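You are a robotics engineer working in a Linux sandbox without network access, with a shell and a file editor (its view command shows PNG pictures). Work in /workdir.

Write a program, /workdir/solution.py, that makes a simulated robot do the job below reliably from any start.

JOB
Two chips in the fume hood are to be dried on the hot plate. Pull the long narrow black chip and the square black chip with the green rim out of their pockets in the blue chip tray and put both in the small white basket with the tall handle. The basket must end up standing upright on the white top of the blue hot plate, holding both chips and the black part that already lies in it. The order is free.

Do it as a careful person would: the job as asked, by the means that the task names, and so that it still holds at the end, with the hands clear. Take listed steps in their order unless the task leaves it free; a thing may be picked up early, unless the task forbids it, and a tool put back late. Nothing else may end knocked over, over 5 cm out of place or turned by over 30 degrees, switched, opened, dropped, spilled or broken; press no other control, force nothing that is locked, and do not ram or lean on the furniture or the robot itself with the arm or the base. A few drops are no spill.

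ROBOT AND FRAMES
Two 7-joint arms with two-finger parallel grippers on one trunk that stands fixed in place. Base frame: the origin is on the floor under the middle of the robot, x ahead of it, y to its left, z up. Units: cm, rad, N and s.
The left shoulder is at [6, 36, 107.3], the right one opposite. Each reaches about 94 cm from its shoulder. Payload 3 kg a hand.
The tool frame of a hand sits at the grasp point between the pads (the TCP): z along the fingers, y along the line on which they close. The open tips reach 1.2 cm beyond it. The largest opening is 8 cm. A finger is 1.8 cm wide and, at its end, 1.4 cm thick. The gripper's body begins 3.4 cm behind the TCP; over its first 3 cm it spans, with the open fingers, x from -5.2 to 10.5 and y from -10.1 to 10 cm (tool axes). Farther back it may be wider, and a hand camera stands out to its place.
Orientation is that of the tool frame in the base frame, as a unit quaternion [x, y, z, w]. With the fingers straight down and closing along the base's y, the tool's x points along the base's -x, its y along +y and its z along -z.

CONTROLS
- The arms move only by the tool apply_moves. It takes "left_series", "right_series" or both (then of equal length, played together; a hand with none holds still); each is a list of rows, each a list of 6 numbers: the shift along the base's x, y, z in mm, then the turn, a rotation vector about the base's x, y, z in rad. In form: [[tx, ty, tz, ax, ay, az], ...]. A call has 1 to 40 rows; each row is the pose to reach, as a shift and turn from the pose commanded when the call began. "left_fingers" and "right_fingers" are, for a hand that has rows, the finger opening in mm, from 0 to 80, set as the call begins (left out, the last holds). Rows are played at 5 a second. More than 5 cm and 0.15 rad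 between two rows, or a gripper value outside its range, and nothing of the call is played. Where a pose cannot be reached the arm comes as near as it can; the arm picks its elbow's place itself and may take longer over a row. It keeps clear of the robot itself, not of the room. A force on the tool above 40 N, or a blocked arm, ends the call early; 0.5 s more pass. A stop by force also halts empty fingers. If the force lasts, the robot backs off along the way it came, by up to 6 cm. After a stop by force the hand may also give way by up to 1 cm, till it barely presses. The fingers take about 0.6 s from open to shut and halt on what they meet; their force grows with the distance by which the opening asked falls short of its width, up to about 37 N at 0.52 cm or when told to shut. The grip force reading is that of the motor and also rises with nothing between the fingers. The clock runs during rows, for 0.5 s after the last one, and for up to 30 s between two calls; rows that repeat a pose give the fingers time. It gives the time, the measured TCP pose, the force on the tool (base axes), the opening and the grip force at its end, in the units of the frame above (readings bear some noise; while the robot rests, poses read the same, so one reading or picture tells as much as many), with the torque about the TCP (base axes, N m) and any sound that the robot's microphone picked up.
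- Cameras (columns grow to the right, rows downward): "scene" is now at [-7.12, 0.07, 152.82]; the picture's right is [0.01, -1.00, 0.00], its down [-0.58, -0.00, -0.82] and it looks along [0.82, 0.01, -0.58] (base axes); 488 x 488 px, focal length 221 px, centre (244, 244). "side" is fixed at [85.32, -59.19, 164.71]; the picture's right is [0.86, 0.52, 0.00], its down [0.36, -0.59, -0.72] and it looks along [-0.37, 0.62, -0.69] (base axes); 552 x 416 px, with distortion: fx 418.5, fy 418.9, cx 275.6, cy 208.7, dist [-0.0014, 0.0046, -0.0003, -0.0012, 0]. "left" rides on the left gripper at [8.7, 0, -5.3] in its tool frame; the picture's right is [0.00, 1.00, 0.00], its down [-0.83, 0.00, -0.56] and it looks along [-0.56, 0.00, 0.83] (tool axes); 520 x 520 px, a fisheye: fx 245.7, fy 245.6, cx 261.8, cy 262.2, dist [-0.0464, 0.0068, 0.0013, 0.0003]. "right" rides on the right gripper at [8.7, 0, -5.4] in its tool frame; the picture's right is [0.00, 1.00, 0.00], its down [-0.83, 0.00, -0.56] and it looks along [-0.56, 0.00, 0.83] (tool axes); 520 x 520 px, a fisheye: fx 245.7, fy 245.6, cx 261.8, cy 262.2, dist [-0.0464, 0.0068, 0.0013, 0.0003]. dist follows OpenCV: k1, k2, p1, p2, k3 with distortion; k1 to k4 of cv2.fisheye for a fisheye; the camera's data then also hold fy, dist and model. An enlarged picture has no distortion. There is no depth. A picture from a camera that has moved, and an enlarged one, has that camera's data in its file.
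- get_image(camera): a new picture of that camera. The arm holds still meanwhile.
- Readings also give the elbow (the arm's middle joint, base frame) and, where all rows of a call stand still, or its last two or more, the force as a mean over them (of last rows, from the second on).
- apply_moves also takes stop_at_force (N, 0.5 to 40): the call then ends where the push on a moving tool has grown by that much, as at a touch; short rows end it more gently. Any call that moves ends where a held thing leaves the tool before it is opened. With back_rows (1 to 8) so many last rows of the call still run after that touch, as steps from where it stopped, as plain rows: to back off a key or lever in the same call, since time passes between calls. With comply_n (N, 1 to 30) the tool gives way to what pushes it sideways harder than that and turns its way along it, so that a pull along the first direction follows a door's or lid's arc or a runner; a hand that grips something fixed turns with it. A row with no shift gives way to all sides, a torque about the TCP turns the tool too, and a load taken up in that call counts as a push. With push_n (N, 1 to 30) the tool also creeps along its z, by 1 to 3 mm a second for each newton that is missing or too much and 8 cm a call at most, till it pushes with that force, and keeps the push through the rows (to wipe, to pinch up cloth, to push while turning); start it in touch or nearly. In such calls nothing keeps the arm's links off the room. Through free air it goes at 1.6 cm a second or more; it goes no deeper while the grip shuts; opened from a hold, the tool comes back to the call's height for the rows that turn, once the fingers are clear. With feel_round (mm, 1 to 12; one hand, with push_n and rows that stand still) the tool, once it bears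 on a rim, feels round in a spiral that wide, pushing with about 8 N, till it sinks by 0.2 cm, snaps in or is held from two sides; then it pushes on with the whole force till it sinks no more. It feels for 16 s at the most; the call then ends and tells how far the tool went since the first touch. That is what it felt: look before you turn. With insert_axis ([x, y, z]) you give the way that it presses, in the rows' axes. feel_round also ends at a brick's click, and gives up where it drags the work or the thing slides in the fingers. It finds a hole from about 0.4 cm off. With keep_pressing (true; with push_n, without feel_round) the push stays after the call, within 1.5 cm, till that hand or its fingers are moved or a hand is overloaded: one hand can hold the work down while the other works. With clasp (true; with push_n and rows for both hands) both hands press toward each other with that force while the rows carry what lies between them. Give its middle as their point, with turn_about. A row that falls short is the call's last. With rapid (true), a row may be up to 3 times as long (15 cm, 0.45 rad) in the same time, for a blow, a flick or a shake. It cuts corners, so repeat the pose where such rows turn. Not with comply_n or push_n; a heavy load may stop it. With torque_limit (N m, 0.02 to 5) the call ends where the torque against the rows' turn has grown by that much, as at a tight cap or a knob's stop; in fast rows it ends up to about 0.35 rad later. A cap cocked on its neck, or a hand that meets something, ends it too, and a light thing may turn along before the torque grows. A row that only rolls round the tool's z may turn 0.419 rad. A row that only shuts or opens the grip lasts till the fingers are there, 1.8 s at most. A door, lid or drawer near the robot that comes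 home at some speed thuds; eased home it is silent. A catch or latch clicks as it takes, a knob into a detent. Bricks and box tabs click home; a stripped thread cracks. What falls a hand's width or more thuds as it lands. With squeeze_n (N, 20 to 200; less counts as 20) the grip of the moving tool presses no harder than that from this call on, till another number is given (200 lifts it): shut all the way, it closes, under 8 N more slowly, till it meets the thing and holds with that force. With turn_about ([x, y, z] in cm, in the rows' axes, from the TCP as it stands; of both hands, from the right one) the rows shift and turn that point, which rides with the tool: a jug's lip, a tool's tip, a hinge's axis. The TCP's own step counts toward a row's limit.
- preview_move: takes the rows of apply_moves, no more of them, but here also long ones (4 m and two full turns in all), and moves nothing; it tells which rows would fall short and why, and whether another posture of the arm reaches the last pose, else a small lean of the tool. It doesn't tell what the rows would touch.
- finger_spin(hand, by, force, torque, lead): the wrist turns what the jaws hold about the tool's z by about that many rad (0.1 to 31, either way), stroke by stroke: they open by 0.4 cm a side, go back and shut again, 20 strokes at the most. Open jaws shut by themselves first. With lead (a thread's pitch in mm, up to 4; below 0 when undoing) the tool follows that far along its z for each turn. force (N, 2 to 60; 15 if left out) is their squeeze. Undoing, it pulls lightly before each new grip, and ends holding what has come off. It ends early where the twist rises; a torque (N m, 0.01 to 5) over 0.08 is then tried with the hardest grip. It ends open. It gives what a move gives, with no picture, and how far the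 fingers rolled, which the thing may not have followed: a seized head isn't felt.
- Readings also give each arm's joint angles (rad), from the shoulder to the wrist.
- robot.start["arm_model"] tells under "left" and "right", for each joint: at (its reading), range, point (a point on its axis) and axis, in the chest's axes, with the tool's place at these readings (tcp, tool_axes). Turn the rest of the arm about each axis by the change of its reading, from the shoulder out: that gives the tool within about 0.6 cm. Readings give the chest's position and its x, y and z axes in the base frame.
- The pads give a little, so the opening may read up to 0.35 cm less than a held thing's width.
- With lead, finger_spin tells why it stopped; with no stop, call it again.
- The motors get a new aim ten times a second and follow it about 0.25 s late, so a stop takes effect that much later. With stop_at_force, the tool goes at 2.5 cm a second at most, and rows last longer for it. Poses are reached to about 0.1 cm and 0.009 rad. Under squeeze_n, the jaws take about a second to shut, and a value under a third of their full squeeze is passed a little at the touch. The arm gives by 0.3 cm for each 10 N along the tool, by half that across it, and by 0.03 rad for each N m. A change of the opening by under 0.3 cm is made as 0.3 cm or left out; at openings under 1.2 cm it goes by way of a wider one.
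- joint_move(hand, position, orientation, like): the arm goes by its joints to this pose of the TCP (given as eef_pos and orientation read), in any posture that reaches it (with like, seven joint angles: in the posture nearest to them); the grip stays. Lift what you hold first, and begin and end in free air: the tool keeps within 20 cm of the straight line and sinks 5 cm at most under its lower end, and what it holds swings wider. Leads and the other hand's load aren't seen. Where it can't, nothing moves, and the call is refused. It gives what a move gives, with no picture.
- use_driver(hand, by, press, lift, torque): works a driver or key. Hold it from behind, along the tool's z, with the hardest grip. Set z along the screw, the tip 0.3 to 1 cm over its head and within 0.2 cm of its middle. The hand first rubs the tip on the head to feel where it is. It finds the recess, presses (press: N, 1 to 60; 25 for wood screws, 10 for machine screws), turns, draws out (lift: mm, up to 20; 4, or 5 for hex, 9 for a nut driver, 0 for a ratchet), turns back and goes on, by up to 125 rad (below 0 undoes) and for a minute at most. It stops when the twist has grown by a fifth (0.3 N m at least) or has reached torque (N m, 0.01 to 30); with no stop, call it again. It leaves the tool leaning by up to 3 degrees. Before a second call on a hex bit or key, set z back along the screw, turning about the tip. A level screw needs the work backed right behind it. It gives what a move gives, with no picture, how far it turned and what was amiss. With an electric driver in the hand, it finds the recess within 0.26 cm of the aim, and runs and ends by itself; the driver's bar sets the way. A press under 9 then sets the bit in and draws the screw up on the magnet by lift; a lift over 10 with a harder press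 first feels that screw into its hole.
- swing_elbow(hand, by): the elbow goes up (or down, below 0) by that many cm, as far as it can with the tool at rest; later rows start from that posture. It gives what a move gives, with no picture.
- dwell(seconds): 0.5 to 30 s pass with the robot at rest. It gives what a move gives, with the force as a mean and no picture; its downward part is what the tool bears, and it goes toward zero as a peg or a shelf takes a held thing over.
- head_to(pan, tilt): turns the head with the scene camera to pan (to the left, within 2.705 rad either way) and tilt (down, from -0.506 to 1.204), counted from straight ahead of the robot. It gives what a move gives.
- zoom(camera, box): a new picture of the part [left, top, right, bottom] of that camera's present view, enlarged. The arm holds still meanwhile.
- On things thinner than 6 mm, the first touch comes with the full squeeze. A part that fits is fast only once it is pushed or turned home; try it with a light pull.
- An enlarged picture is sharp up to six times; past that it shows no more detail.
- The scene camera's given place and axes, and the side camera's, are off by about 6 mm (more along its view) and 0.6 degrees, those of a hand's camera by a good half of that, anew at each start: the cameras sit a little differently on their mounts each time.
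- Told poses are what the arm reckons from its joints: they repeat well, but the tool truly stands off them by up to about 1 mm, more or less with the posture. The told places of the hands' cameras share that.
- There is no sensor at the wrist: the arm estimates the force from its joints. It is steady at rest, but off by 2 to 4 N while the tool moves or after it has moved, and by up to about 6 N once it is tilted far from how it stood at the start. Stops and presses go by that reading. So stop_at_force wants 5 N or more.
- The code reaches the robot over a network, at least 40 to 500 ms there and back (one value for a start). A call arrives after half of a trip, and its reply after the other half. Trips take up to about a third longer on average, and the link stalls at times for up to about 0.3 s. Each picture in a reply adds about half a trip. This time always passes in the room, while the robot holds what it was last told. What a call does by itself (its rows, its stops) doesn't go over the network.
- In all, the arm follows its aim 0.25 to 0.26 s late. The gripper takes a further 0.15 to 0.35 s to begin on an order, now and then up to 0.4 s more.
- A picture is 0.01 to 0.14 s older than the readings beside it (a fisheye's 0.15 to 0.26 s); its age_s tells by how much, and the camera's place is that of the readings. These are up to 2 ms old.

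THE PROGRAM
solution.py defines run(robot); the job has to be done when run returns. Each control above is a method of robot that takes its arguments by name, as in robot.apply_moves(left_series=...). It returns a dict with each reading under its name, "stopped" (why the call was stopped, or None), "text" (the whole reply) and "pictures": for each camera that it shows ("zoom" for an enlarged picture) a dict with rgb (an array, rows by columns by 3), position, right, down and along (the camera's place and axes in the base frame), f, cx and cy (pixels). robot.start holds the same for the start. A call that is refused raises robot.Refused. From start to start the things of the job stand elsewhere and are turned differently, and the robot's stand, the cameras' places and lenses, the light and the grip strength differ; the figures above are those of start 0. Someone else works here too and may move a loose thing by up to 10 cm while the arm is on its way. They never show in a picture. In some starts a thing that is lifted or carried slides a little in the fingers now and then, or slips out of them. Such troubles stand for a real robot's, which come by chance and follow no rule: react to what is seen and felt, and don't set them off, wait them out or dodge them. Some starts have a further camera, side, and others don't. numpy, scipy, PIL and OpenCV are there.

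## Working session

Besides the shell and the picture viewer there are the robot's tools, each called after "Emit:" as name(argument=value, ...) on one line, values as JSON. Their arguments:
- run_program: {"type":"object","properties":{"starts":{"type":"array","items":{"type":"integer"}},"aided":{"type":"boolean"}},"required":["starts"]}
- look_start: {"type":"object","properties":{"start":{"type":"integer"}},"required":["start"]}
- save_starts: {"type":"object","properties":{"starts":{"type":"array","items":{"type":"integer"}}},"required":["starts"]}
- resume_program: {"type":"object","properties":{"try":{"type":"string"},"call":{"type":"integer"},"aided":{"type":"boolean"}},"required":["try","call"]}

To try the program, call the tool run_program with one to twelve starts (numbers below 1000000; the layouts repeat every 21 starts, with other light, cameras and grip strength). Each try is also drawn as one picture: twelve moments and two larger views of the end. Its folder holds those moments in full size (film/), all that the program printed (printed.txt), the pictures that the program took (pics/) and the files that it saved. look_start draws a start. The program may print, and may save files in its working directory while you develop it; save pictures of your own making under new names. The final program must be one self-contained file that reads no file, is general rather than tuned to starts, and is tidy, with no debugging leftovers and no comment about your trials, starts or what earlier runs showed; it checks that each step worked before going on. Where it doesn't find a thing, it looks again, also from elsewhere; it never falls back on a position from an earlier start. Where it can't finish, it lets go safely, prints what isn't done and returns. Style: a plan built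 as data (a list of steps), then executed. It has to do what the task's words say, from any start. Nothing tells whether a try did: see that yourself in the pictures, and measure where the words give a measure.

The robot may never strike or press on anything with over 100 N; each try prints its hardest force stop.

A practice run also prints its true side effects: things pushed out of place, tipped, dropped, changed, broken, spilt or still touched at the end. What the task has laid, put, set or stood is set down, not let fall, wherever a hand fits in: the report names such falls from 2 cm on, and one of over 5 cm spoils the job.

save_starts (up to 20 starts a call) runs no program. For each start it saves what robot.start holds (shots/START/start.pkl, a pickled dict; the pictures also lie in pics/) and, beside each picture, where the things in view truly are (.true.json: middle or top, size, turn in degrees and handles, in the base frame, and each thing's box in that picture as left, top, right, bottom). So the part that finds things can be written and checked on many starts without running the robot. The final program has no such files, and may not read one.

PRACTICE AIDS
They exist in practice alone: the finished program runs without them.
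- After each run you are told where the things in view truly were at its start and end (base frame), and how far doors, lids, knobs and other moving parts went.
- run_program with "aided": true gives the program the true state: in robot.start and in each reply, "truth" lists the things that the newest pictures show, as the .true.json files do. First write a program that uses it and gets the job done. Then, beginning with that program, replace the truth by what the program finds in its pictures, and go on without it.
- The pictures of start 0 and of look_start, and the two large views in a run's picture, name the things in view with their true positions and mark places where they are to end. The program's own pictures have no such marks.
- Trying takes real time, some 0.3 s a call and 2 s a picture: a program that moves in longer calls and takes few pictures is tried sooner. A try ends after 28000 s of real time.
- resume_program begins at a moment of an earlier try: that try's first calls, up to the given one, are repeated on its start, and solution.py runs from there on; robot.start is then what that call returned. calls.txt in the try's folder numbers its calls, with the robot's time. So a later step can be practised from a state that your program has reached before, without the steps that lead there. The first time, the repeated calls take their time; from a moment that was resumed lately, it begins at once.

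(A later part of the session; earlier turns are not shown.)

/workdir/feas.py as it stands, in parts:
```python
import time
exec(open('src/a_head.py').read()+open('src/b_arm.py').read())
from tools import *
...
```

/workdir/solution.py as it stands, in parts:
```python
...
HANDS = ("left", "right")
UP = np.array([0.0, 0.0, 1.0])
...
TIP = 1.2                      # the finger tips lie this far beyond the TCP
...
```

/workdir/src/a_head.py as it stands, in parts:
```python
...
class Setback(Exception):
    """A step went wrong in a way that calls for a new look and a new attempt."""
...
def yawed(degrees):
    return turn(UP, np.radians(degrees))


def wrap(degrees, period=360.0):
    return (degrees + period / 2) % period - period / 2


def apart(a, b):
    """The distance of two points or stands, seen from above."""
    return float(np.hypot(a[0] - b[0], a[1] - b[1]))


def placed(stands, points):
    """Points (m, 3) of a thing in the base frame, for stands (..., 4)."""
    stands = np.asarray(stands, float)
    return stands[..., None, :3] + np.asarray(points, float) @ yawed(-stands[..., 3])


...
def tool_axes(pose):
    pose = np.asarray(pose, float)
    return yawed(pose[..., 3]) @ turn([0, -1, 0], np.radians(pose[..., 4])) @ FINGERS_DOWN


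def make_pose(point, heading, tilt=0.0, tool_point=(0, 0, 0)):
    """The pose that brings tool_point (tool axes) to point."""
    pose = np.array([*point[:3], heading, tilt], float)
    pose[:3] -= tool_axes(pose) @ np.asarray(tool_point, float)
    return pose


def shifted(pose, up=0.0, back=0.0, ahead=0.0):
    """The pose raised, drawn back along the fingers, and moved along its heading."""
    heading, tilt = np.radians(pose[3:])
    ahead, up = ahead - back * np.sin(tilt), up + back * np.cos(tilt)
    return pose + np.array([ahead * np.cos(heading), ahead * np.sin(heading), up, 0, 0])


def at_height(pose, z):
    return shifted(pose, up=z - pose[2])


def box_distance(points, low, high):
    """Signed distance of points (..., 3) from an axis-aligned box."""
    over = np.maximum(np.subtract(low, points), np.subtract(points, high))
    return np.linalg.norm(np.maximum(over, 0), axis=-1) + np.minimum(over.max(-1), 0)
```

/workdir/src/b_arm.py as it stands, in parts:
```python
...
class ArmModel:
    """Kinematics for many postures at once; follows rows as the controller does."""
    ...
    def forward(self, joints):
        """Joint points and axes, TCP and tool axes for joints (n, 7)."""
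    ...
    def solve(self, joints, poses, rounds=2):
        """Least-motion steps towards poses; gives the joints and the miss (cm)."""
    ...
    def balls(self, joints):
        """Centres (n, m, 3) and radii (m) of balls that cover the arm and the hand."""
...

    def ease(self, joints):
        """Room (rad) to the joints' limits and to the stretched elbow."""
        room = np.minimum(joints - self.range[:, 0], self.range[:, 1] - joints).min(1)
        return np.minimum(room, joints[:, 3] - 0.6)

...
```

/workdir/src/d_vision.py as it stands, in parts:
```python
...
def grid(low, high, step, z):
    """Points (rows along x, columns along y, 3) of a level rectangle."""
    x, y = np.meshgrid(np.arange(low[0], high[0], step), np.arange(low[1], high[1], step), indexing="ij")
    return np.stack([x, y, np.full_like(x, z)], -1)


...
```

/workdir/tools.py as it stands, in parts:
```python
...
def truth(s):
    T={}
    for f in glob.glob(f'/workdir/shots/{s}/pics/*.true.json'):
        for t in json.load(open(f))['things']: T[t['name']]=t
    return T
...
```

```bash
cd /workdir && python3 - <<'EOF'
s=open('src/b_arm.py').read()
i=s.index('    def ease(self'); 
s=s[:i]+'''    def margin(self, joints, obstacles):
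        """The room that postures leave to obstacles and joint limits: 1 is ample, 0 too little."""
        centres, radii = self.balls(joints)
        to_limits = np.minimum(joints - self.range[:, 0], self.range[:, 1] - joints).min(1)
        ease = (np.minimum(to_limits, joints[:, 3] - 0.6) - 0.08) / 0.25
        return np.min([np.minimum(ease, 1)] + [box.clearance(centres, radii) for box in obstacles], 0)

    def guesses(self, poses):
        """Rough postures (n, 6, 7) for poses (n, 5), with the elbow swung in and out."""
        bearing = -self.side * np.arctan2(poses[:, 1] - self.shoulder[1], poses[:, 0] - self.shoulder[0])
        roll = bearing + self.side * np.radians(wrap(poses[:, 3]))
        swing = np.linspace(-0.7, 1.3, 6)
        columns = (bearing[:, None] - 0.8 * swing, 0.3 + 0.3 * np.abs(swing), swing, 1.8, -0.4 * swing, 0.9,
                   roll[:, None])
        return np.stack(np.broadcast_arrays(*columns), -1)

    def follow(self, joints, paths, obstacles):
        """The margins of paths (n, k, 5) driven from joints; obstacles[i] holds for leg i."""
        joints, margin = np.array(joints, float), np.ones(len(paths))
        for leg, boxes in enumerate(obstacles):
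            start, way = paths[:, leg], paths[:, leg + 1] - paths[:, leg]
            counts = np.maximum(np.abs(way[:, :3]).max(1) / 3, np.abs(way[:, 3:]).max(1) / 10).astype(int) + 1
            for i in range(1, counts.max() + 1):
                on = np.flatnonzero((margin > 0) & (counts >= i))
                if len(on):
                    joints[on], miss = self.solve(joints[on], start[on] + way[on] * i / counts[on, None])
                    room = np.where(miss < 1.5, self.margin(joints[on], boxes), -1)
                    margin[on] = np.minimum(margin[on], room)
        return margin

    def enter(self, paths, obstacles):
        """For each path, the best posture to begin it in, and its margin from there."""
        firsts, which = np.unique(paths[:, 0], axis=0, return_inverse=True)
        guesses = self.guesses(firsts)
        count = guesses.shape[1]
        joints, miss = self.solve(guesses.reshape(-1, 7), np.repeat(firsts, count, 0), 12)
        margin = np.where(miss < 0.1, self.margin(joints, obstacles[0]), -1).reshape(-1, count)[which.ravel()]
        joints = joints.reshape(-1, count, 7)[which.ravel()]
        path, guess = np.nonzero(margin > 0)
        if len(path):
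            driven = self.follow(joints[path, guess], paths[path], obstacles)
            margin[path, guess] = np.minimum(margin[path, guess], driven)
        best = (margin - 0.02 * np.abs(np.arange(count) - 2)).argmax(1)
        return joints[np.arange(len(paths)), best], margin[np.arange(len(paths)), best]

    def passage(self, start, goal, obstacles):
        """A way by the joints, as postures at short intervals, or None if none is free."""
        random = np.random.default_rng(0)
        spread = np.concatenate([[0], np.linspace(0.1, 0.7, 400)])[:, None]
        vias = (start + goal) / 2 + spread * random.normal(size=(len(spread), 7))
        part = np.linspace(0, 1, 13)[1:, None]
        ways = np.concatenate([start + part * (vias - start)[:, None],
                               vias[:, None] + part * (goal - vias)[:, None]], 1)
        margins = self.margin(ways.reshape(-1, 7), obstacles).reshape(len(ways), -1)
        at_start = min(self.margin(start[None], obstacles)[0], 0)
        margins[:, :4] -= (at_start - 0.1) * np.array([1, 0.8, 0.5, 0.2])
        length = np.linalg.norm(vias - start, axis=1) + np.linalg.norm(goal - vias, axis=1)
        best = (margins.min(1) + np.minimum(margins, 1).mean(1) - 0.25 * length - 9 * (margins.min(1) <= 0)).argmax()
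        if margins[best].min() <= 0:
            return None
        legs = (start, vias[best]), (vias[best], goal)
        return [q for a, b in legs for q in np.linspace(a, b, int(np.abs(b - a).max() / 0.6) + 2)[1:]]


@dataclass
class Obstacle:
    """A box round a stand, to be missed by least cm and better by ample cm."""
    low: tuple
    high: tuple
    least: float = 1.0
    ample: float = 4.0
    stand: tuple = (0.0, 0.0, 0.0, 0.0)

    def distance(self, points):
        return box_distance((points - self.stand[:3]) @ yawed(self.stand[3]), self.low, self.high)

    def clearance(self, centres, radii):
        return ((self.distance(centres) - radii).min(1) - self.least) / (self.ample - self.least)
'''
open('src/b_arm.py','w').write(s)
EOF
cat > src/c_motion.py <<'EOF'


# ---------------------------------------------------------------- moving an arm

class Link:
    """The robot, with its newest readings."""

    def __init__(self, robot):
        self.robot, self.reading = robot, dict(robot.start)

    def call(self, control, **arguments):
        try:
            reply = getattr(self.robot, control)(**arguments)
        except self.robot.Refused as refusal:
            raise Setback(f"{control} was refused: {refusal}") from refusal
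        self.reading.update(reply)
        return reply


class Arm:
    """One arm.  Each move is reckoned from the measured pose, so no error adds up."""

    def __init__(self, link, hand):
        self.link, self.hand = link, hand
        self.model = ArmModel(hand, link.reading)
        self.heading = 0.0
        self.rest_pose = np.array([22, 42 * self.model.side, 114, 0, 0])
        self.rest_joints = self.model.solve(np.array([[0, -1, 0, 2.7, 0, 1.8, 0.0]]), self.rest_pose[None], 20)[0][0]

    def read(self, name):
        return np.array(self.link.reading[f"{self.hand}_{name}"], float)

    @property
    def axes(self):
        return Rotation.from_quat(self.read("orientation")).as_matrix()

    @property
    def pose(self):
        _, across, along = self.axes.T
        heading = self.heading + wrap(np.degrees(np.arctan2(-across[0], across[1])) - self.heading)
        tilt = np.degrees(np.arctan2(along @ yawed(heading)[:, 0], -along[2]))
        return np.array([*self.read("eef_pos"), heading, tilt])

    @property
    def opening(self):
        return float(self.read("gripper_width"))

    def play(self, rows, opening=None, **options):
        """Plays rows; gives why they were stopped, or None."""
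        options[f"{self.hand}_series"] = np.asarray(rows, float).tolist()
        if opening is not None:
            options[f"{self.hand}_fingers"] = 10.0 * opening
        return self.link.call("apply_moves", **options)["stopped"]

    def glide(self, goal, stride, **options):
        """Goes straight towards a pose; gives why it was stopped, or None."""
        start = self.pose
        way = goal - start
        count = int(max(np.linalg.norm(way[:3]) / stride, np.abs(way[3:]).sum() / min(2.5 * stride + 1, 7))) + 1
        poses = np.linspace(start, goal, count + 1)[1:]
        for part in np.array_split(poses, max(count // 39, int(np.abs(way[3:]).sum() // 120)) + 1):
            turns = Rotation.from_matrix(tool_axes(part) @ self.axes.T).as_rotvec()
            rows = np.hstack([10 * (part[:, :3] - self.read("eef_pos")), turns])
            stopped = self.play([*rows, rows[-1]], **options)
            self.heading = part[-1, 3]
            if stopped:
                return stopped
        return None

    def move(self, goal, stride=2.5, **options):
        stopped = self.glide(goal, stride, **options)
        miss = self.pose - goal
        if stopped or np.linalg.norm(miss[:3]) > 0.8 or np.abs(miss[3:]).max() > 4:
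            raise Setback(f"the {self.hand} hand did not get through: {stopped or 'it fell short'}")

    def touch_down(self, depth, press):
        """Sinks in small steps, by depth at most, till the hand lags behind its aim.
        It then bears down by press cm of the arm's give.  Tells whether it touched."""
        start, sunk = self.pose[2], 0.0
        while sunk < depth - 0.01:
            step = min(0.2, depth - sunk)
            stopped = self.play([[0, 0, -10 * step * part, 0, 0, 0] for part in (0.5, 1, 1)])
            if stopped:
                return True
            sunk += step
            lag = sunk - (start - self.pose[2])
            if lag > 0.11:
                self.play([[0, 0, 10 * (lag - press), 0, 0, 0]])
                return True
        return False

    def set_fingers(self, opening, **options):
        self.play(np.zeros((6 if opening == 0 else 3, 6)), opening, **options)

    def travel(self, joints, pose, obstacles):
        """Goes by the joints, round the obstacles, to a pose in the given posture."""
        way = self.model.passage(self.read("joint angles"), joints, obstacles)
        if way is None:
            raise Setback(f"the {self.hand} arm finds no free way")
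        _, _, positions, axes = self.model.forward(np.array(way))
        positions[-1], axes[-1] = pose[:3], tool_axes(pose)
        for posture, position, orientation in zip(way, positions, Rotation.from_matrix(axes).as_quat()):
            stopped = self.link.call("joint_move", hand=self.hand, position=position.tolist(),
                                     orientation=orientation.tolist(), like=posture.tolist())["stopped"]
            if stopped:
                raise Setback(f"the {self.hand} arm was stopped on its way: {stopped}")
        self.heading = pose[3]

    @property
    def resting(self):
        return np.linalg.norm(self.pose[:3] - self.rest_pose[:3]) < 1.5

    def back_out(self):
        """Draws the hand straight back out of the hood and on to its rest."""
        pose = self.pose
        pose[:2] = self.rest_pose[0] + 2, pose[1] + 0.3 * (self.rest_pose[1] - pose[1])
        self.glide(pose, 3)
        self.glide(self.rest_pose, 3.5)
EOF
cat > src/e_scene.py <<'EOF'


# ---------------------------------------------------------------- what stands where

BASKET_BODY = (-3.5, -3.5, 0), (3.5, 3.5, RIM_HEIGHT)
BASKET_HANDLE = (2.8, -1.2, 0), (3.7, 1.2, 15.5)
PLATE_BODY = (-14, -10, BENCH_Z - PLATE_Z), (10, 10, 0)
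CHIP_BODY = {SQUARE: ((-1.75, -1.75, 0), (1.75, 1.75, 0.4)), LONG: ((-1.85, -0.7, 0), (1.85, 0.7, 1.0))}


@dataclass
class Scene:
    """The bench's corners, the things that were found, and whatever else stands there."""
    near: np.ndarray
    far: np.ndarray
    stands: dict = field(default_factory=dict)
    clutter: list = field(default_factory=list)
    flats: list = field(default_factory=list)

    @property
    def loose_chips(self):
        return [name for name in (SQUARE, LONG) if name in self.stands]

    def with_stand(self, name, stand):
        return replace(self, stands={**self.stands, name: np.asarray(stand, float)})

    def standing(self):
        """The tall things on the bench, but for the basket."""
        return [Obstacle(*PLATE_BODY, 0.3, 2.5, self.stands[PLATE])] + self.clutter

    def lying(self):
        """The tray and the loose chips."""
        return self.flats + [Obstacle(*CHIP_BODY[name], 0, 0.6, self.stands[name]) for name in self.loose_chips]

    def basket(self, least=0.3, ample=2.5):
        return [Obstacle(*box, least, ample, self.stands[BASKET]) for box in (BASKET_BODY, BASKET_HANDLE)]

    def room(self, side):
        """The hood with what stands in it, the robot's trunk and its other, resting arm."""
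        front, right, left, big = self.near[0], self.near[1], self.far[1], 500
        other = sorted((-26 * side, -big * side))
        return self.standing() + [
            Obstacle((front - 2, -big, SASH_Z), (front + 9, big, big)),
            Obstacle((front - 4, -big, 0), (big, big, BENCH_Z), -0.3, 0.1),
            Obstacle((front - 5, left, 0), (big, big, big), 0, 2),
            Obstacle((front - 5, -big, 0), (big, right, big), 0, 2),
            Obstacle((-22, -11, 0), (2, 11, 165), 0, 2),
            Obstacle((-40, other[0], 0), (30, other[1], 150), 0, 2)]
EOF
cat > src/f_plan.py <<'EOF'


# ---------------------------------------------------------------- choosing how to move

LAY_TILT = 40.0


@dataclass
class ChipGrip:
    """How a chip is held.  It is taken off centre, so that it juts out downwards when
    the hand is tilted and reaches deeper into the basket than the fingers do."""
    width: float
    thickness: float
    jutting: float
    opening: float
    lay_height: float
    headings: tuple


GRIPS = {SQUARE: ChipGrip(3.5, 0.4, 1.15, 4.6, 3.3, (0, 90, 180, 270)),
         LONG: ChipGrip(1.4, 0.8, 0.6, 3.0, 3.9, (0, 180))}


@dataclass
class Route:
    """A choice that works: the hand, the posture to begin in, the poses, and how good it is."""
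    hand: str
    joints: np.ndarray
    choice: tuple
    path: np.ndarray
    margin: float


def pick_path(name, chip, heading):
    """Look, hover, finger tips level with the chip's underside, lifted."""
    grip = make_pose(chip, heading, 0, (GRIPS[name].jutting, 0, TIP))
    return [shifted(grip, up=9, ahead=4), shifted(grip, up=2), grip, shifted(grip, up=5)]


def lay_path(name, basket, heading):
    """Look, hover, chip inside the basket, hover, look."""
    grip = GRIPS[name]
    inside = make_pose(basket[:3] + grip.lay_height * UP, heading, LAY_TILT, (grip.jutting, 0, TIP))
    look = shifted(make_pose(basket, heading, 25), up=15, ahead=-4)
    return [look, shifted(inside, up=4), inside, shifted(inside, up=4), look]


def load_path(name, chip, basket, grip_turn, lay_turn, over):
    """The chip's whole trip; over tells whether it passes above the basket's handle."""
    picking = pick_path(name, chip, wrap(chip[3] + grip_turn))
    laying = lay_path(name, basket, wrap(basket[3] + lay_turn))
    level = basket[2] + (19.5 if over else 12)
    return [*picking, at_height(picking[-1], level), at_height(laying[0], max(level, laying[0][2])), *laying]


def carry_path(basket, goal, side, tilt, heading_turn):
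    """Look, near, grip, lifted, on the way, raised, above the goal, set down, off, clear."""
    grip = make_pose(placed(basket, [TAB])[0], wrap(basket[3] + side), tilt)
    end = make_pose(placed(goal, [TAB])[0], grip[3] + heading_turn, tilt)
    low, high = grip[2] + 2.5, max(grip[2], end[2]) + 2.5
    length = max(apart(basket, goal), 1)
    rising = np.clip(1 - 26 / length, 0, 1) if goal[2] > basket[2] + 1 else 1
    between = grip + rising * (end - grip)
    clear = 4.5 + tilt / 14
    return [shifted(grip, up=clear, ahead=-3), shifted(grip, back=3.5), grip, at_height(grip, low),
            at_height(between, low), at_height(between, high), at_height(end, high), end,
            shifted(end, back=3.5), shifted(end, up=clear, ahead=-3)]


class Planner:
    """Tries choices on the arm models and gives the best that keeps clear of everything."""

    def __init__(self, models):
        self.models = models

    def best(self, scene, choices, paths, legs, costs, limits=1.0):
        """legs[i] lists what leg i must miss besides the room."""
        paths, found, top = np.array(paths), None, -np.inf
        for hand, model in self.models.items():
            room = scene.room(model.side)
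            joints, margins = model.enter(paths, [room + extra for extra in legs])
            margins = np.minimum(margins, limits)
            values = np.where(margins > 0, margins - costs, -np.inf)
            values -= 0.002 * np.linalg.norm(paths[:, 0, :3] - model.shoulder, axis=1)
            i = values.argmax()
            if values[i] > top:
                found, top = Route(hand, joints[i], choices[i], paths[i], margins[i]), values[i]
        return found

    @staticmethod
    def load_legs(scene):
        basket, lying = scene.basket(), scene.lying()
        return [basket] * 6 + [lying] * 4

    def load(self, scene, name):
        """The best route for a chip into the basket, or None."""
        chip, basket = scene.stands[name], scene.stands[BASKET]
        choices = list(itertools.product(GRIPS[name].headings, (0, -20, 20, -40, 40), (False, True)))
        paths = np.array([load_path(name, chip, basket, *choice) for choice in choices])
        costs = np.array([(lay / 60) ** 2 + 0.1 * over for _, lay, over in choices])
        costs += np.abs(paths[:, 2, 3] - paths[:, 8, 3]) / 1000
        limits = np.ones(len(paths))
        if name == SQUARE and LONG in scene.stands:
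            tips = [(x, y, 0.5) for x in (-0.9, 0.9) for y in (-3.7, -2.8, -1.8, 1.8, 2.8, 3.7)]
            tips = paths[:, 2, None, :3] + tips @ tool_axes(paths[:, 2]).transpose(0, 2, 1)
            gaps = Obstacle(*CHIP_BODY[LONG], stand=scene.stands[LONG]).distance(tips).min(1)
            limits = np.minimum(limits, gaps / 0.6)
        return self.best(scene, choices, paths, self.load_legs(scene), costs, limits)

    def carry(self, scene, goals, goal_costs):
        """The best route for the basket to one of these stands, or None."""
        basket = scene.stands[BASKET]
        choices, costs = [], []
        for (goal, cost), side, tilt in itertools.product(zip(goals, goal_costs), (0, 90, 180, 270), (0, 20, 35, 50)):
            heading = wrap(basket[3] + side)
            swing = wrap(goal[3] + side) - heading
            choices.append((goal, side, tilt, swing))
            costs.append(cost + abs(swing) / 900 + abs(tilt - 20) / 300)
        paths = np.array([carry_path(basket, *choice) for choice in choices])
        goals = np.array([choice[0] for choice in choices])
        part = np.linspace(0, 1, 16)[:, None]
        tabs = np.concatenate([paths[:, i, None] + part * (paths[:, i + 1] - paths[:, i])[:, None] for i in (3, 5)], 1)
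        yaws = basket[3] + tabs[..., 3] - paths[:, 2, None, 3]
        middles = tabs[..., :3] - yawed(yaws) @ TAB
        limits = np.ones(len(paths))
        for box in scene.standing():
            gaps = box.distance(middles) - np.where(middles[..., 2] > box.stand[2] + box.high[2], 0, 4.5)
            limits = np.minimum(limits, gaps.min(1) / 1.5)
        return self.best(scene, choices, paths, [scene.lying()] * 9, np.array(costs), limits)

    def deliver(self, scene):
        """The best route for the basket onto the hot plate, or None."""
        plate, basket = scene.stands[PLATE], scene.stands[BASKET]
        goals = [np.array([*plate[:3], basket[3] + swing]) for swing in range(-90, 91, 30)]
        route = self.carry(scene, goals, np.zeros(len(goals)))
        if route is None or route.margin < 0.3:
            nearer = [goal - [2, 0, 0, 0] for goal in goals]
            route = self.carry(scene, goals + nearer, np.repeat([0, 0.1], len(goals)))
        return route

    def readiness(self, scene):
        """The margin with which the rest of the job can be done from where the basket stands."""
        margin = 1.0
        for name in scene.loose_chips:
            route = self.load(scene, name)
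            if route is None and name == SQUARE and LONG in scene.stands:
                route = self.load(replace(scene, stands={k: v for k, v in scene.stands.items() if k != LONG}), name)
            if route is None:
                return 0.0
            margin = min(margin, route.margin)
        route = self.deliver(scene)
        return min(margin, max(route.margin if route else 0, 0.1 if scene.loose_chips else 0))

    @staticmethod
    def free_spots(scene, count):
        """Places for the basket on the bare bench, the handiest first."""
        spots = grid(scene.near + 9, np.minimum(scene.far - 9, (88, np.inf)), 2, BENCH_Z).reshape(-1, 3)
        spots = spots[np.min([box.distance(spots) for box in scene.standing()], 0) > 13]
        spots = spots[np.min([box.distance(spots) for box in scene.lying()] + [spots[:, 2]], 0) > 7.5]
        wanted = [scene.stands[name][:3] for name in scene.loose_chips + [PLATE]]
        effort = np.mean([np.linalg.norm(spots - point, axis=1) for point in wanted], 0) + 0.5 * spots[:, 0]
        chosen = []
        for spot in spots[effort.argsort()]:
            if len(chosen) < count and all(apart(spot, other) > 7 for other in chosen):
                chosen.append(spot)
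        return chosen

    def restand(self, scene, least):
        """A route that stands the basket readier than least, else one that turns it
        some way towards that; None if there is neither."""
        found, fallback = None, None
        for spot in self.free_spots(scene, 6):
            shoulders = [model.shoulder for model in self.models.values()]
            away = spot - min(shoulders, key=lambda shoulder: apart(shoulder, spot))
            facing = np.degrees(np.arctan2(away[1], away[0])) / 2
            for turns in ((0, -20, 20), (-40, 40), (-60, 60), (-90, 90, -120, 120, 150, -150)):
                goals = [np.array([*spot, facing + off]) for off in turns]
                route = self.carry(scene, goals, np.abs(turns) / 200)
                if route is None:
                    continue
                worth = route.margin - abs(wrap(route.choice[0][3] - facing)) / 60
                if fallback is None or worth > fallback[0]:
                    fallback = worth, route
                margin = min(route.margin, self.readiness(scene.with_stand(BASKET, route.choice[0])))
                if margin > least:
                    found, least = route, margin
                if margin > 0.5:
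                    return found
                if route.margin > 0.5:
                    break
        return found or (fallback[1] if fallback and least <= 0 else None)
EOF
cat > dev/t3.py <<'EOF'
import sys,time; sys.path.insert(0,'/workdir')
from tools import *
exec(''.join(open(f).read() for f in sorted(glob.glob('src/[a-f]_*.py'))))
np.set_printoptions(precision=1,suppress=True,linewidth=200)
def scene_of(s):
    T=truth(s); P=np.array(T['blue hot plate top']['top'])
    g=lambda n,z:np.array([*T[n]['centre'][:2],z,T[n]['yaw']])
    sc=Scene(P[:2]+[-23,-105],P[:2]+[51,34],{PLATE:np.array([*P,0]),BASKET:g('dipping basket',87.5),SQUARE:g('ball grid chip',87.9),LONG:g('long chip',87.9)})
    for d,r in (((28,-57),4.3),((10,-70),4),((-4,-84),3)):
        c=P[:2]+d; a=np.degrees(np.arctan2(c[1],c[0]+7))
        sc.clutter.append(Obstacle((-r,-r,0),(22,r,14),0.3,2.5,np.array([*c,87.5,a])))
    sc.flats.append(Obstacle((-5.5,-8,0),(5.5,8,0.7),0,0.6,np.array([P[0]-10,P[1]-28,87.5,0])))
    return sc
def show(r): return None if r is None else (r.hand,r.choice,round(float(r.margin),2))
if __name__=='__main__':
  for s in map(int,sys.argv[1:]):
    t0=time.time(); st=start(s); M={h:ArmModel(h,st) for h in HANDS}; pl=Planner(M); sc=scene_of(s)
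    rest={h:M[h].solve(np.array([[0,-1,0,2.7,0,1.8,0.]]),np.array([[22,42*M[h].side,114,0,0]]),20)[0][0] for h in HANDS}
    def ps(r,sc):
        if r is None: return ''
        w=M[r.hand].passage(rest[r.hand],r.joints,sc.room(M[r.hand].side)+sc.basket())
        return 'NO PASSAGE' if w is None else len(w)
    print(s,'P',sc.stands[PLATE][:2],'basket',sc.stands[BASKET])
    for i in range(3):
        m=pl.readiness(sc)
        if m>0.3: break
        r=pl.restand(sc,m); print('   ready %.2f'%m,'restand',show(r),ps(r,sc),'%.1fs'%(time.time()-t0))
        if r is None: break
        sc=sc.with_stand(BASKET,r.choice[0])
    for r in (pl.load(sc,SQUARE),pl.load(sc,LONG),pl.deliver(sc)): print('     ',show(r),ps(r,sc))
    print('   ready %.2f  %.1fs'%(m,time.time()-t0),flush=True)
EOF
export OMP_NUM_THREADS=1; (python3 dev/t3.py 0 1 2 3 4 5 6 7 8 9 10 > /tmp/a.txt 2>&1 & python3 dev/t3.py 11 12 13 14 15 16 17 18 19 20 > /tmp/b.txt 2>&1; wait); cat /tmp/a.txt /tmp/b.txt | sed 's/np.float64//g; s/array//g'
```

```text
0 P [70. 22.] basket [ 65.6 -30.6  87.5 -19. ]
      ('right', (180, 0, False), 1.0) 4
      ('left', (0, -20, False), 1.0) 5
      ('right', (([ 70.,  22.,  97., -19.]), 90, 50, (0.0)), 1.0) 6
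   ready 1.00  4.6s
1 P [65. 22.] basket [  59.2  -21.6   87.5 -151. ]
      ('left', (0, 20, False), 0.65) 4
      ('left', (0, 40, False), 1.0) 4
      ('right', (([  63.,   22.,   97., -151.]), 270, 50, (0.0)), 0.55) 4
   ready 0.55  6.7s
2 P [60. 12.] basket [ 69.8 -14.4  87.5 -98. ]
      ('left', (90, 0, False), 0.94) 6
      ('left', (0, 0, True), 0.98) 6
      ('right', (([ 60.,  12.,  97., -68.]), 180, 50, (30.0)), 1.0) 5
   ready 0.94  3.7s
3 P [70.  7.] basket [  77.5  -32.6   87.5 -124. ]
      ('right', (180, 20, False), 1.0) 3
      ('right', (180, 20, False), 1.0) 4
      ('right', (([ 70.,   7.,  97., -94.]), 180, 50, (30.0)), 0.83) 5
   ready 0.83  3.7s
4 P [70. 22.] basket [  79.5   -3.5   87.5 -108. ]
      ('left', (0, 40, False), 0.8) 4
      ('left', (0, 20, False), 0.62) 5
      ('right', (([  70.,   22.,   97., -108.]), 180, 50, (0.0)), 1.0) 5
   ready 0.62  4.1s
5 P [60. 17.] basket [  73.2  -37.    87.5 -145. ]
   ready 0.00 restand ('right', (([ 64. , -15. ,  87.5, -30. ]), 180, 35, (114.95307897695693)), 0.76) 4 8.2s
      ('left', (90, 0, False), 1.0) 4
      ('left', (0, 0, False), 0.66) 4
      ('right', (([60., 17., 97., -0.]), 90, 50, (30.0)), 0.72) 4
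   ready 0.66  11.5s
6 P [60. 22.] basket [ 54.2 -22.3  87.5   8. ]
      ('left', (0, 0, False), 1.0) 4
      ('left', (180, -40, False), 1.0) 4
      ('right', (([60., 22., 97.,  8.]), 90, 50, (0.0)), 0.45) 5
   ready 0.45  3.6s
7 P [60. 22.] basket [82.4 -5.9 87.5 31. ]
      ('left', (90, -20, False), 0.87) 4
      ('left', (0, -40, False), 1.0) 4
      ('right', (([60., 22., 97., 91.]), 0, 35, (60.0)), 0.99) NO PASSAGE
   ready 0.87  3.3s
8 P [60. 17.] basket [ 74.3 -10.3  87.5 -58. ]
   ready 0.18 restand ('left', (([ 54. , -27. ,  87.5, -14.7]), 0, 35, (43.304061807544144)), 1.0) 6 4.9s
      ('left', (0, 0, False), 0.99) 5
      ('left', (0, -20, False), 0.73) 5
      ('right', (([60. , 17. , 97. , 15.3]), 90, 50, (30.0)), 0.74) 6
   ready 0.73  9.0s
9 P [65. 27.] basket [  70.3  -26.8   87.5 -178. ]
   ready 0.00 restand ('right', (([  55. ,  -23. ,   87.5, -112.6]), 270, 35, (65.42930722396233)), 1.0) 4 17.6s
      ('left', (270, 0, False), 1.0) 5
      ('left', (0, 0, False), 1.0) 5
      ('right', (([ 65. ,  27. ,  97. , -82.6]), 180, 50, (30.0)), 0.82) 7
   ready 0.82  22.5s
10 P [80.  2.] basket [ 74.6 -42.6  87.5 125. ]
      ('right', (180, -20, True), 0.77) 3
      ('right', (180, -20, True), 1.0) 4
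      ('right', (([ 80.,   2.,  97., 185.]), 270, 50, (60.0)), 0.39) 4
   ready 0.39  3.7s
11 P [65. 12.] basket [  68.6  -33.8   87.5 -165. ]
   ready 0.21 restand ('right', (([ 51. , -32. ,  87.5, -87.5]), 180, 20, (77.53404770502328)), 0.98) 4 9.1s
      ('left', (0, 0, False), 0.79) 6
      ('left', (180, 0, False), 1.0) 6
      ('right', (([ 63. ,  12. ,  97. , -57.5]), 180, 50, (30.0)), 0.58) 6
   ready 0.58  15.8s
12 P [70. 22.] basket [ 85.7  -9.8  87.5 -20. ]
      ('right', (180, 0, False), 0.72) 3
      ('right', (0, 20, False), 1.0) 5
      ('right', (([ 70.,  22.,  97., -20.]), 90, 50, (0.0)), 0.88) 6
   ready 0.72  4.0s
13 P [70. 17.] basket [ 81.9 -34.2  87.5  11. ]
      ('right', (90, -20, False), 1.0) 4
      ('right', (0, -20, False), 1.0) 4
      ('right', (([70., 17., 97., 71.]), 0, 50, (60.0)), 1.0) 5
   ready 1.00  3.7s
14 P [60. 32.] basket [ 73.5 -20.   87.5 134. ]
   ready 0.00 restand ('left', (([64. ,  0. , 87.5, 44.1]), 180, 20, (-89.91593670551975)), 0.75) 6 7.7s
      ('left', (0, 0, False), 1.0) 4
      ('left', (0, 0, False), 0.79) 4
      ('left', (([60. , 32. , 97. , 44.1]), 180, 50, (0.0)), 0.52) 6
   ready 0.52  11.4s
15 P [60. 12.] basket [  82.4  -25.2   87.5 -168. ]
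   ready 0.00 restand ('right', (([ 64. , -12. ,  87.5,  11.2]), 90, 0, (179.24218883706664)), 0.8) 6 4.4s
      ('left', (90, 0, False), 1.0) 6
      ('left', (180, 20, False), 1.0) 5
      ('right', (([60. , 12. , 97. , 11.2]), 90, 50, (0.0)), 0.97) 5
   ready 0.97  7.9s
16 P [75. 27.] basket [ 86.3 -25.6  87.5  93. ]
   ready 0.00 restand ('right', (([ 69. , -17. ,  87.5,   8.4]), 270, 20, (-84.60450994156741)), 1.0) 5 3.1s
      ('left', (0, 0, False), 0.87) 5
      ('left', (0, 0, False), 1.0) 5
      ('left', (([75. , 27. , 97. , 68.4]), 0, 50, (60.0)), 0.92) 5
   ready 0.87  8.1s
17 P [60. 17.] basket [ 69.4 -18.6  87.5  23. ]
      ('left', (90, -20, False), 1.0) 4
      ('left', (180, -20, False), 1.0) 5
      ('right', (([60., 17., 97., 23.]), 90, 50, (0.0)), 1.0) 6
   ready 1.00  3.5s
18 P [60. 22.] basket [ 72.8 -19.   87.5 -32. ]
      ('left', (0, 0, False), 1.0) 4
      ('left', (180, 0, False), 1.0) 5
      ('right', (([60., 22., 97., -2.]), 90, 50, (30.0)), 1.0) 4
   ready 1.00  3.6s
19 P [60. 17.] basket [  55.5  -35.3   87.5 -135. ]
   ready 0.28 restand ('right', (([64. , -7. , 87.5, 13.3]), 90, 35, (148.28647674908996)), 1.0) 4 3.3s
      ('left', (90, -20, False), 1.0) 4
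      ('right', (180, -20, False), 0.65) 4
      ('right', (([60. , 17. , 97. , 13.3]), 90, 50, (0.0)), 1.0) NO PASSAGE
   ready 0.65  6.9s
20 P [75. 12.] basket [ 64.6 -31.6  87.5 -10. ]
   ready 0.00 restand ('right', (([ 79. , -14. ,  87.5,   8.4]), 0, 20, (18.384527831495376)), 1.0) 4 2.7s
      ('right', (90, 0, False), 1.0) 4
      ('right', (0, 0, False), 1.0) 4
      ('right', (([75. , 12. , 97. , 68.4]), 0, 50, (60.00000000000003)), 1.0) 5
   ready 1.00  5.7s
```

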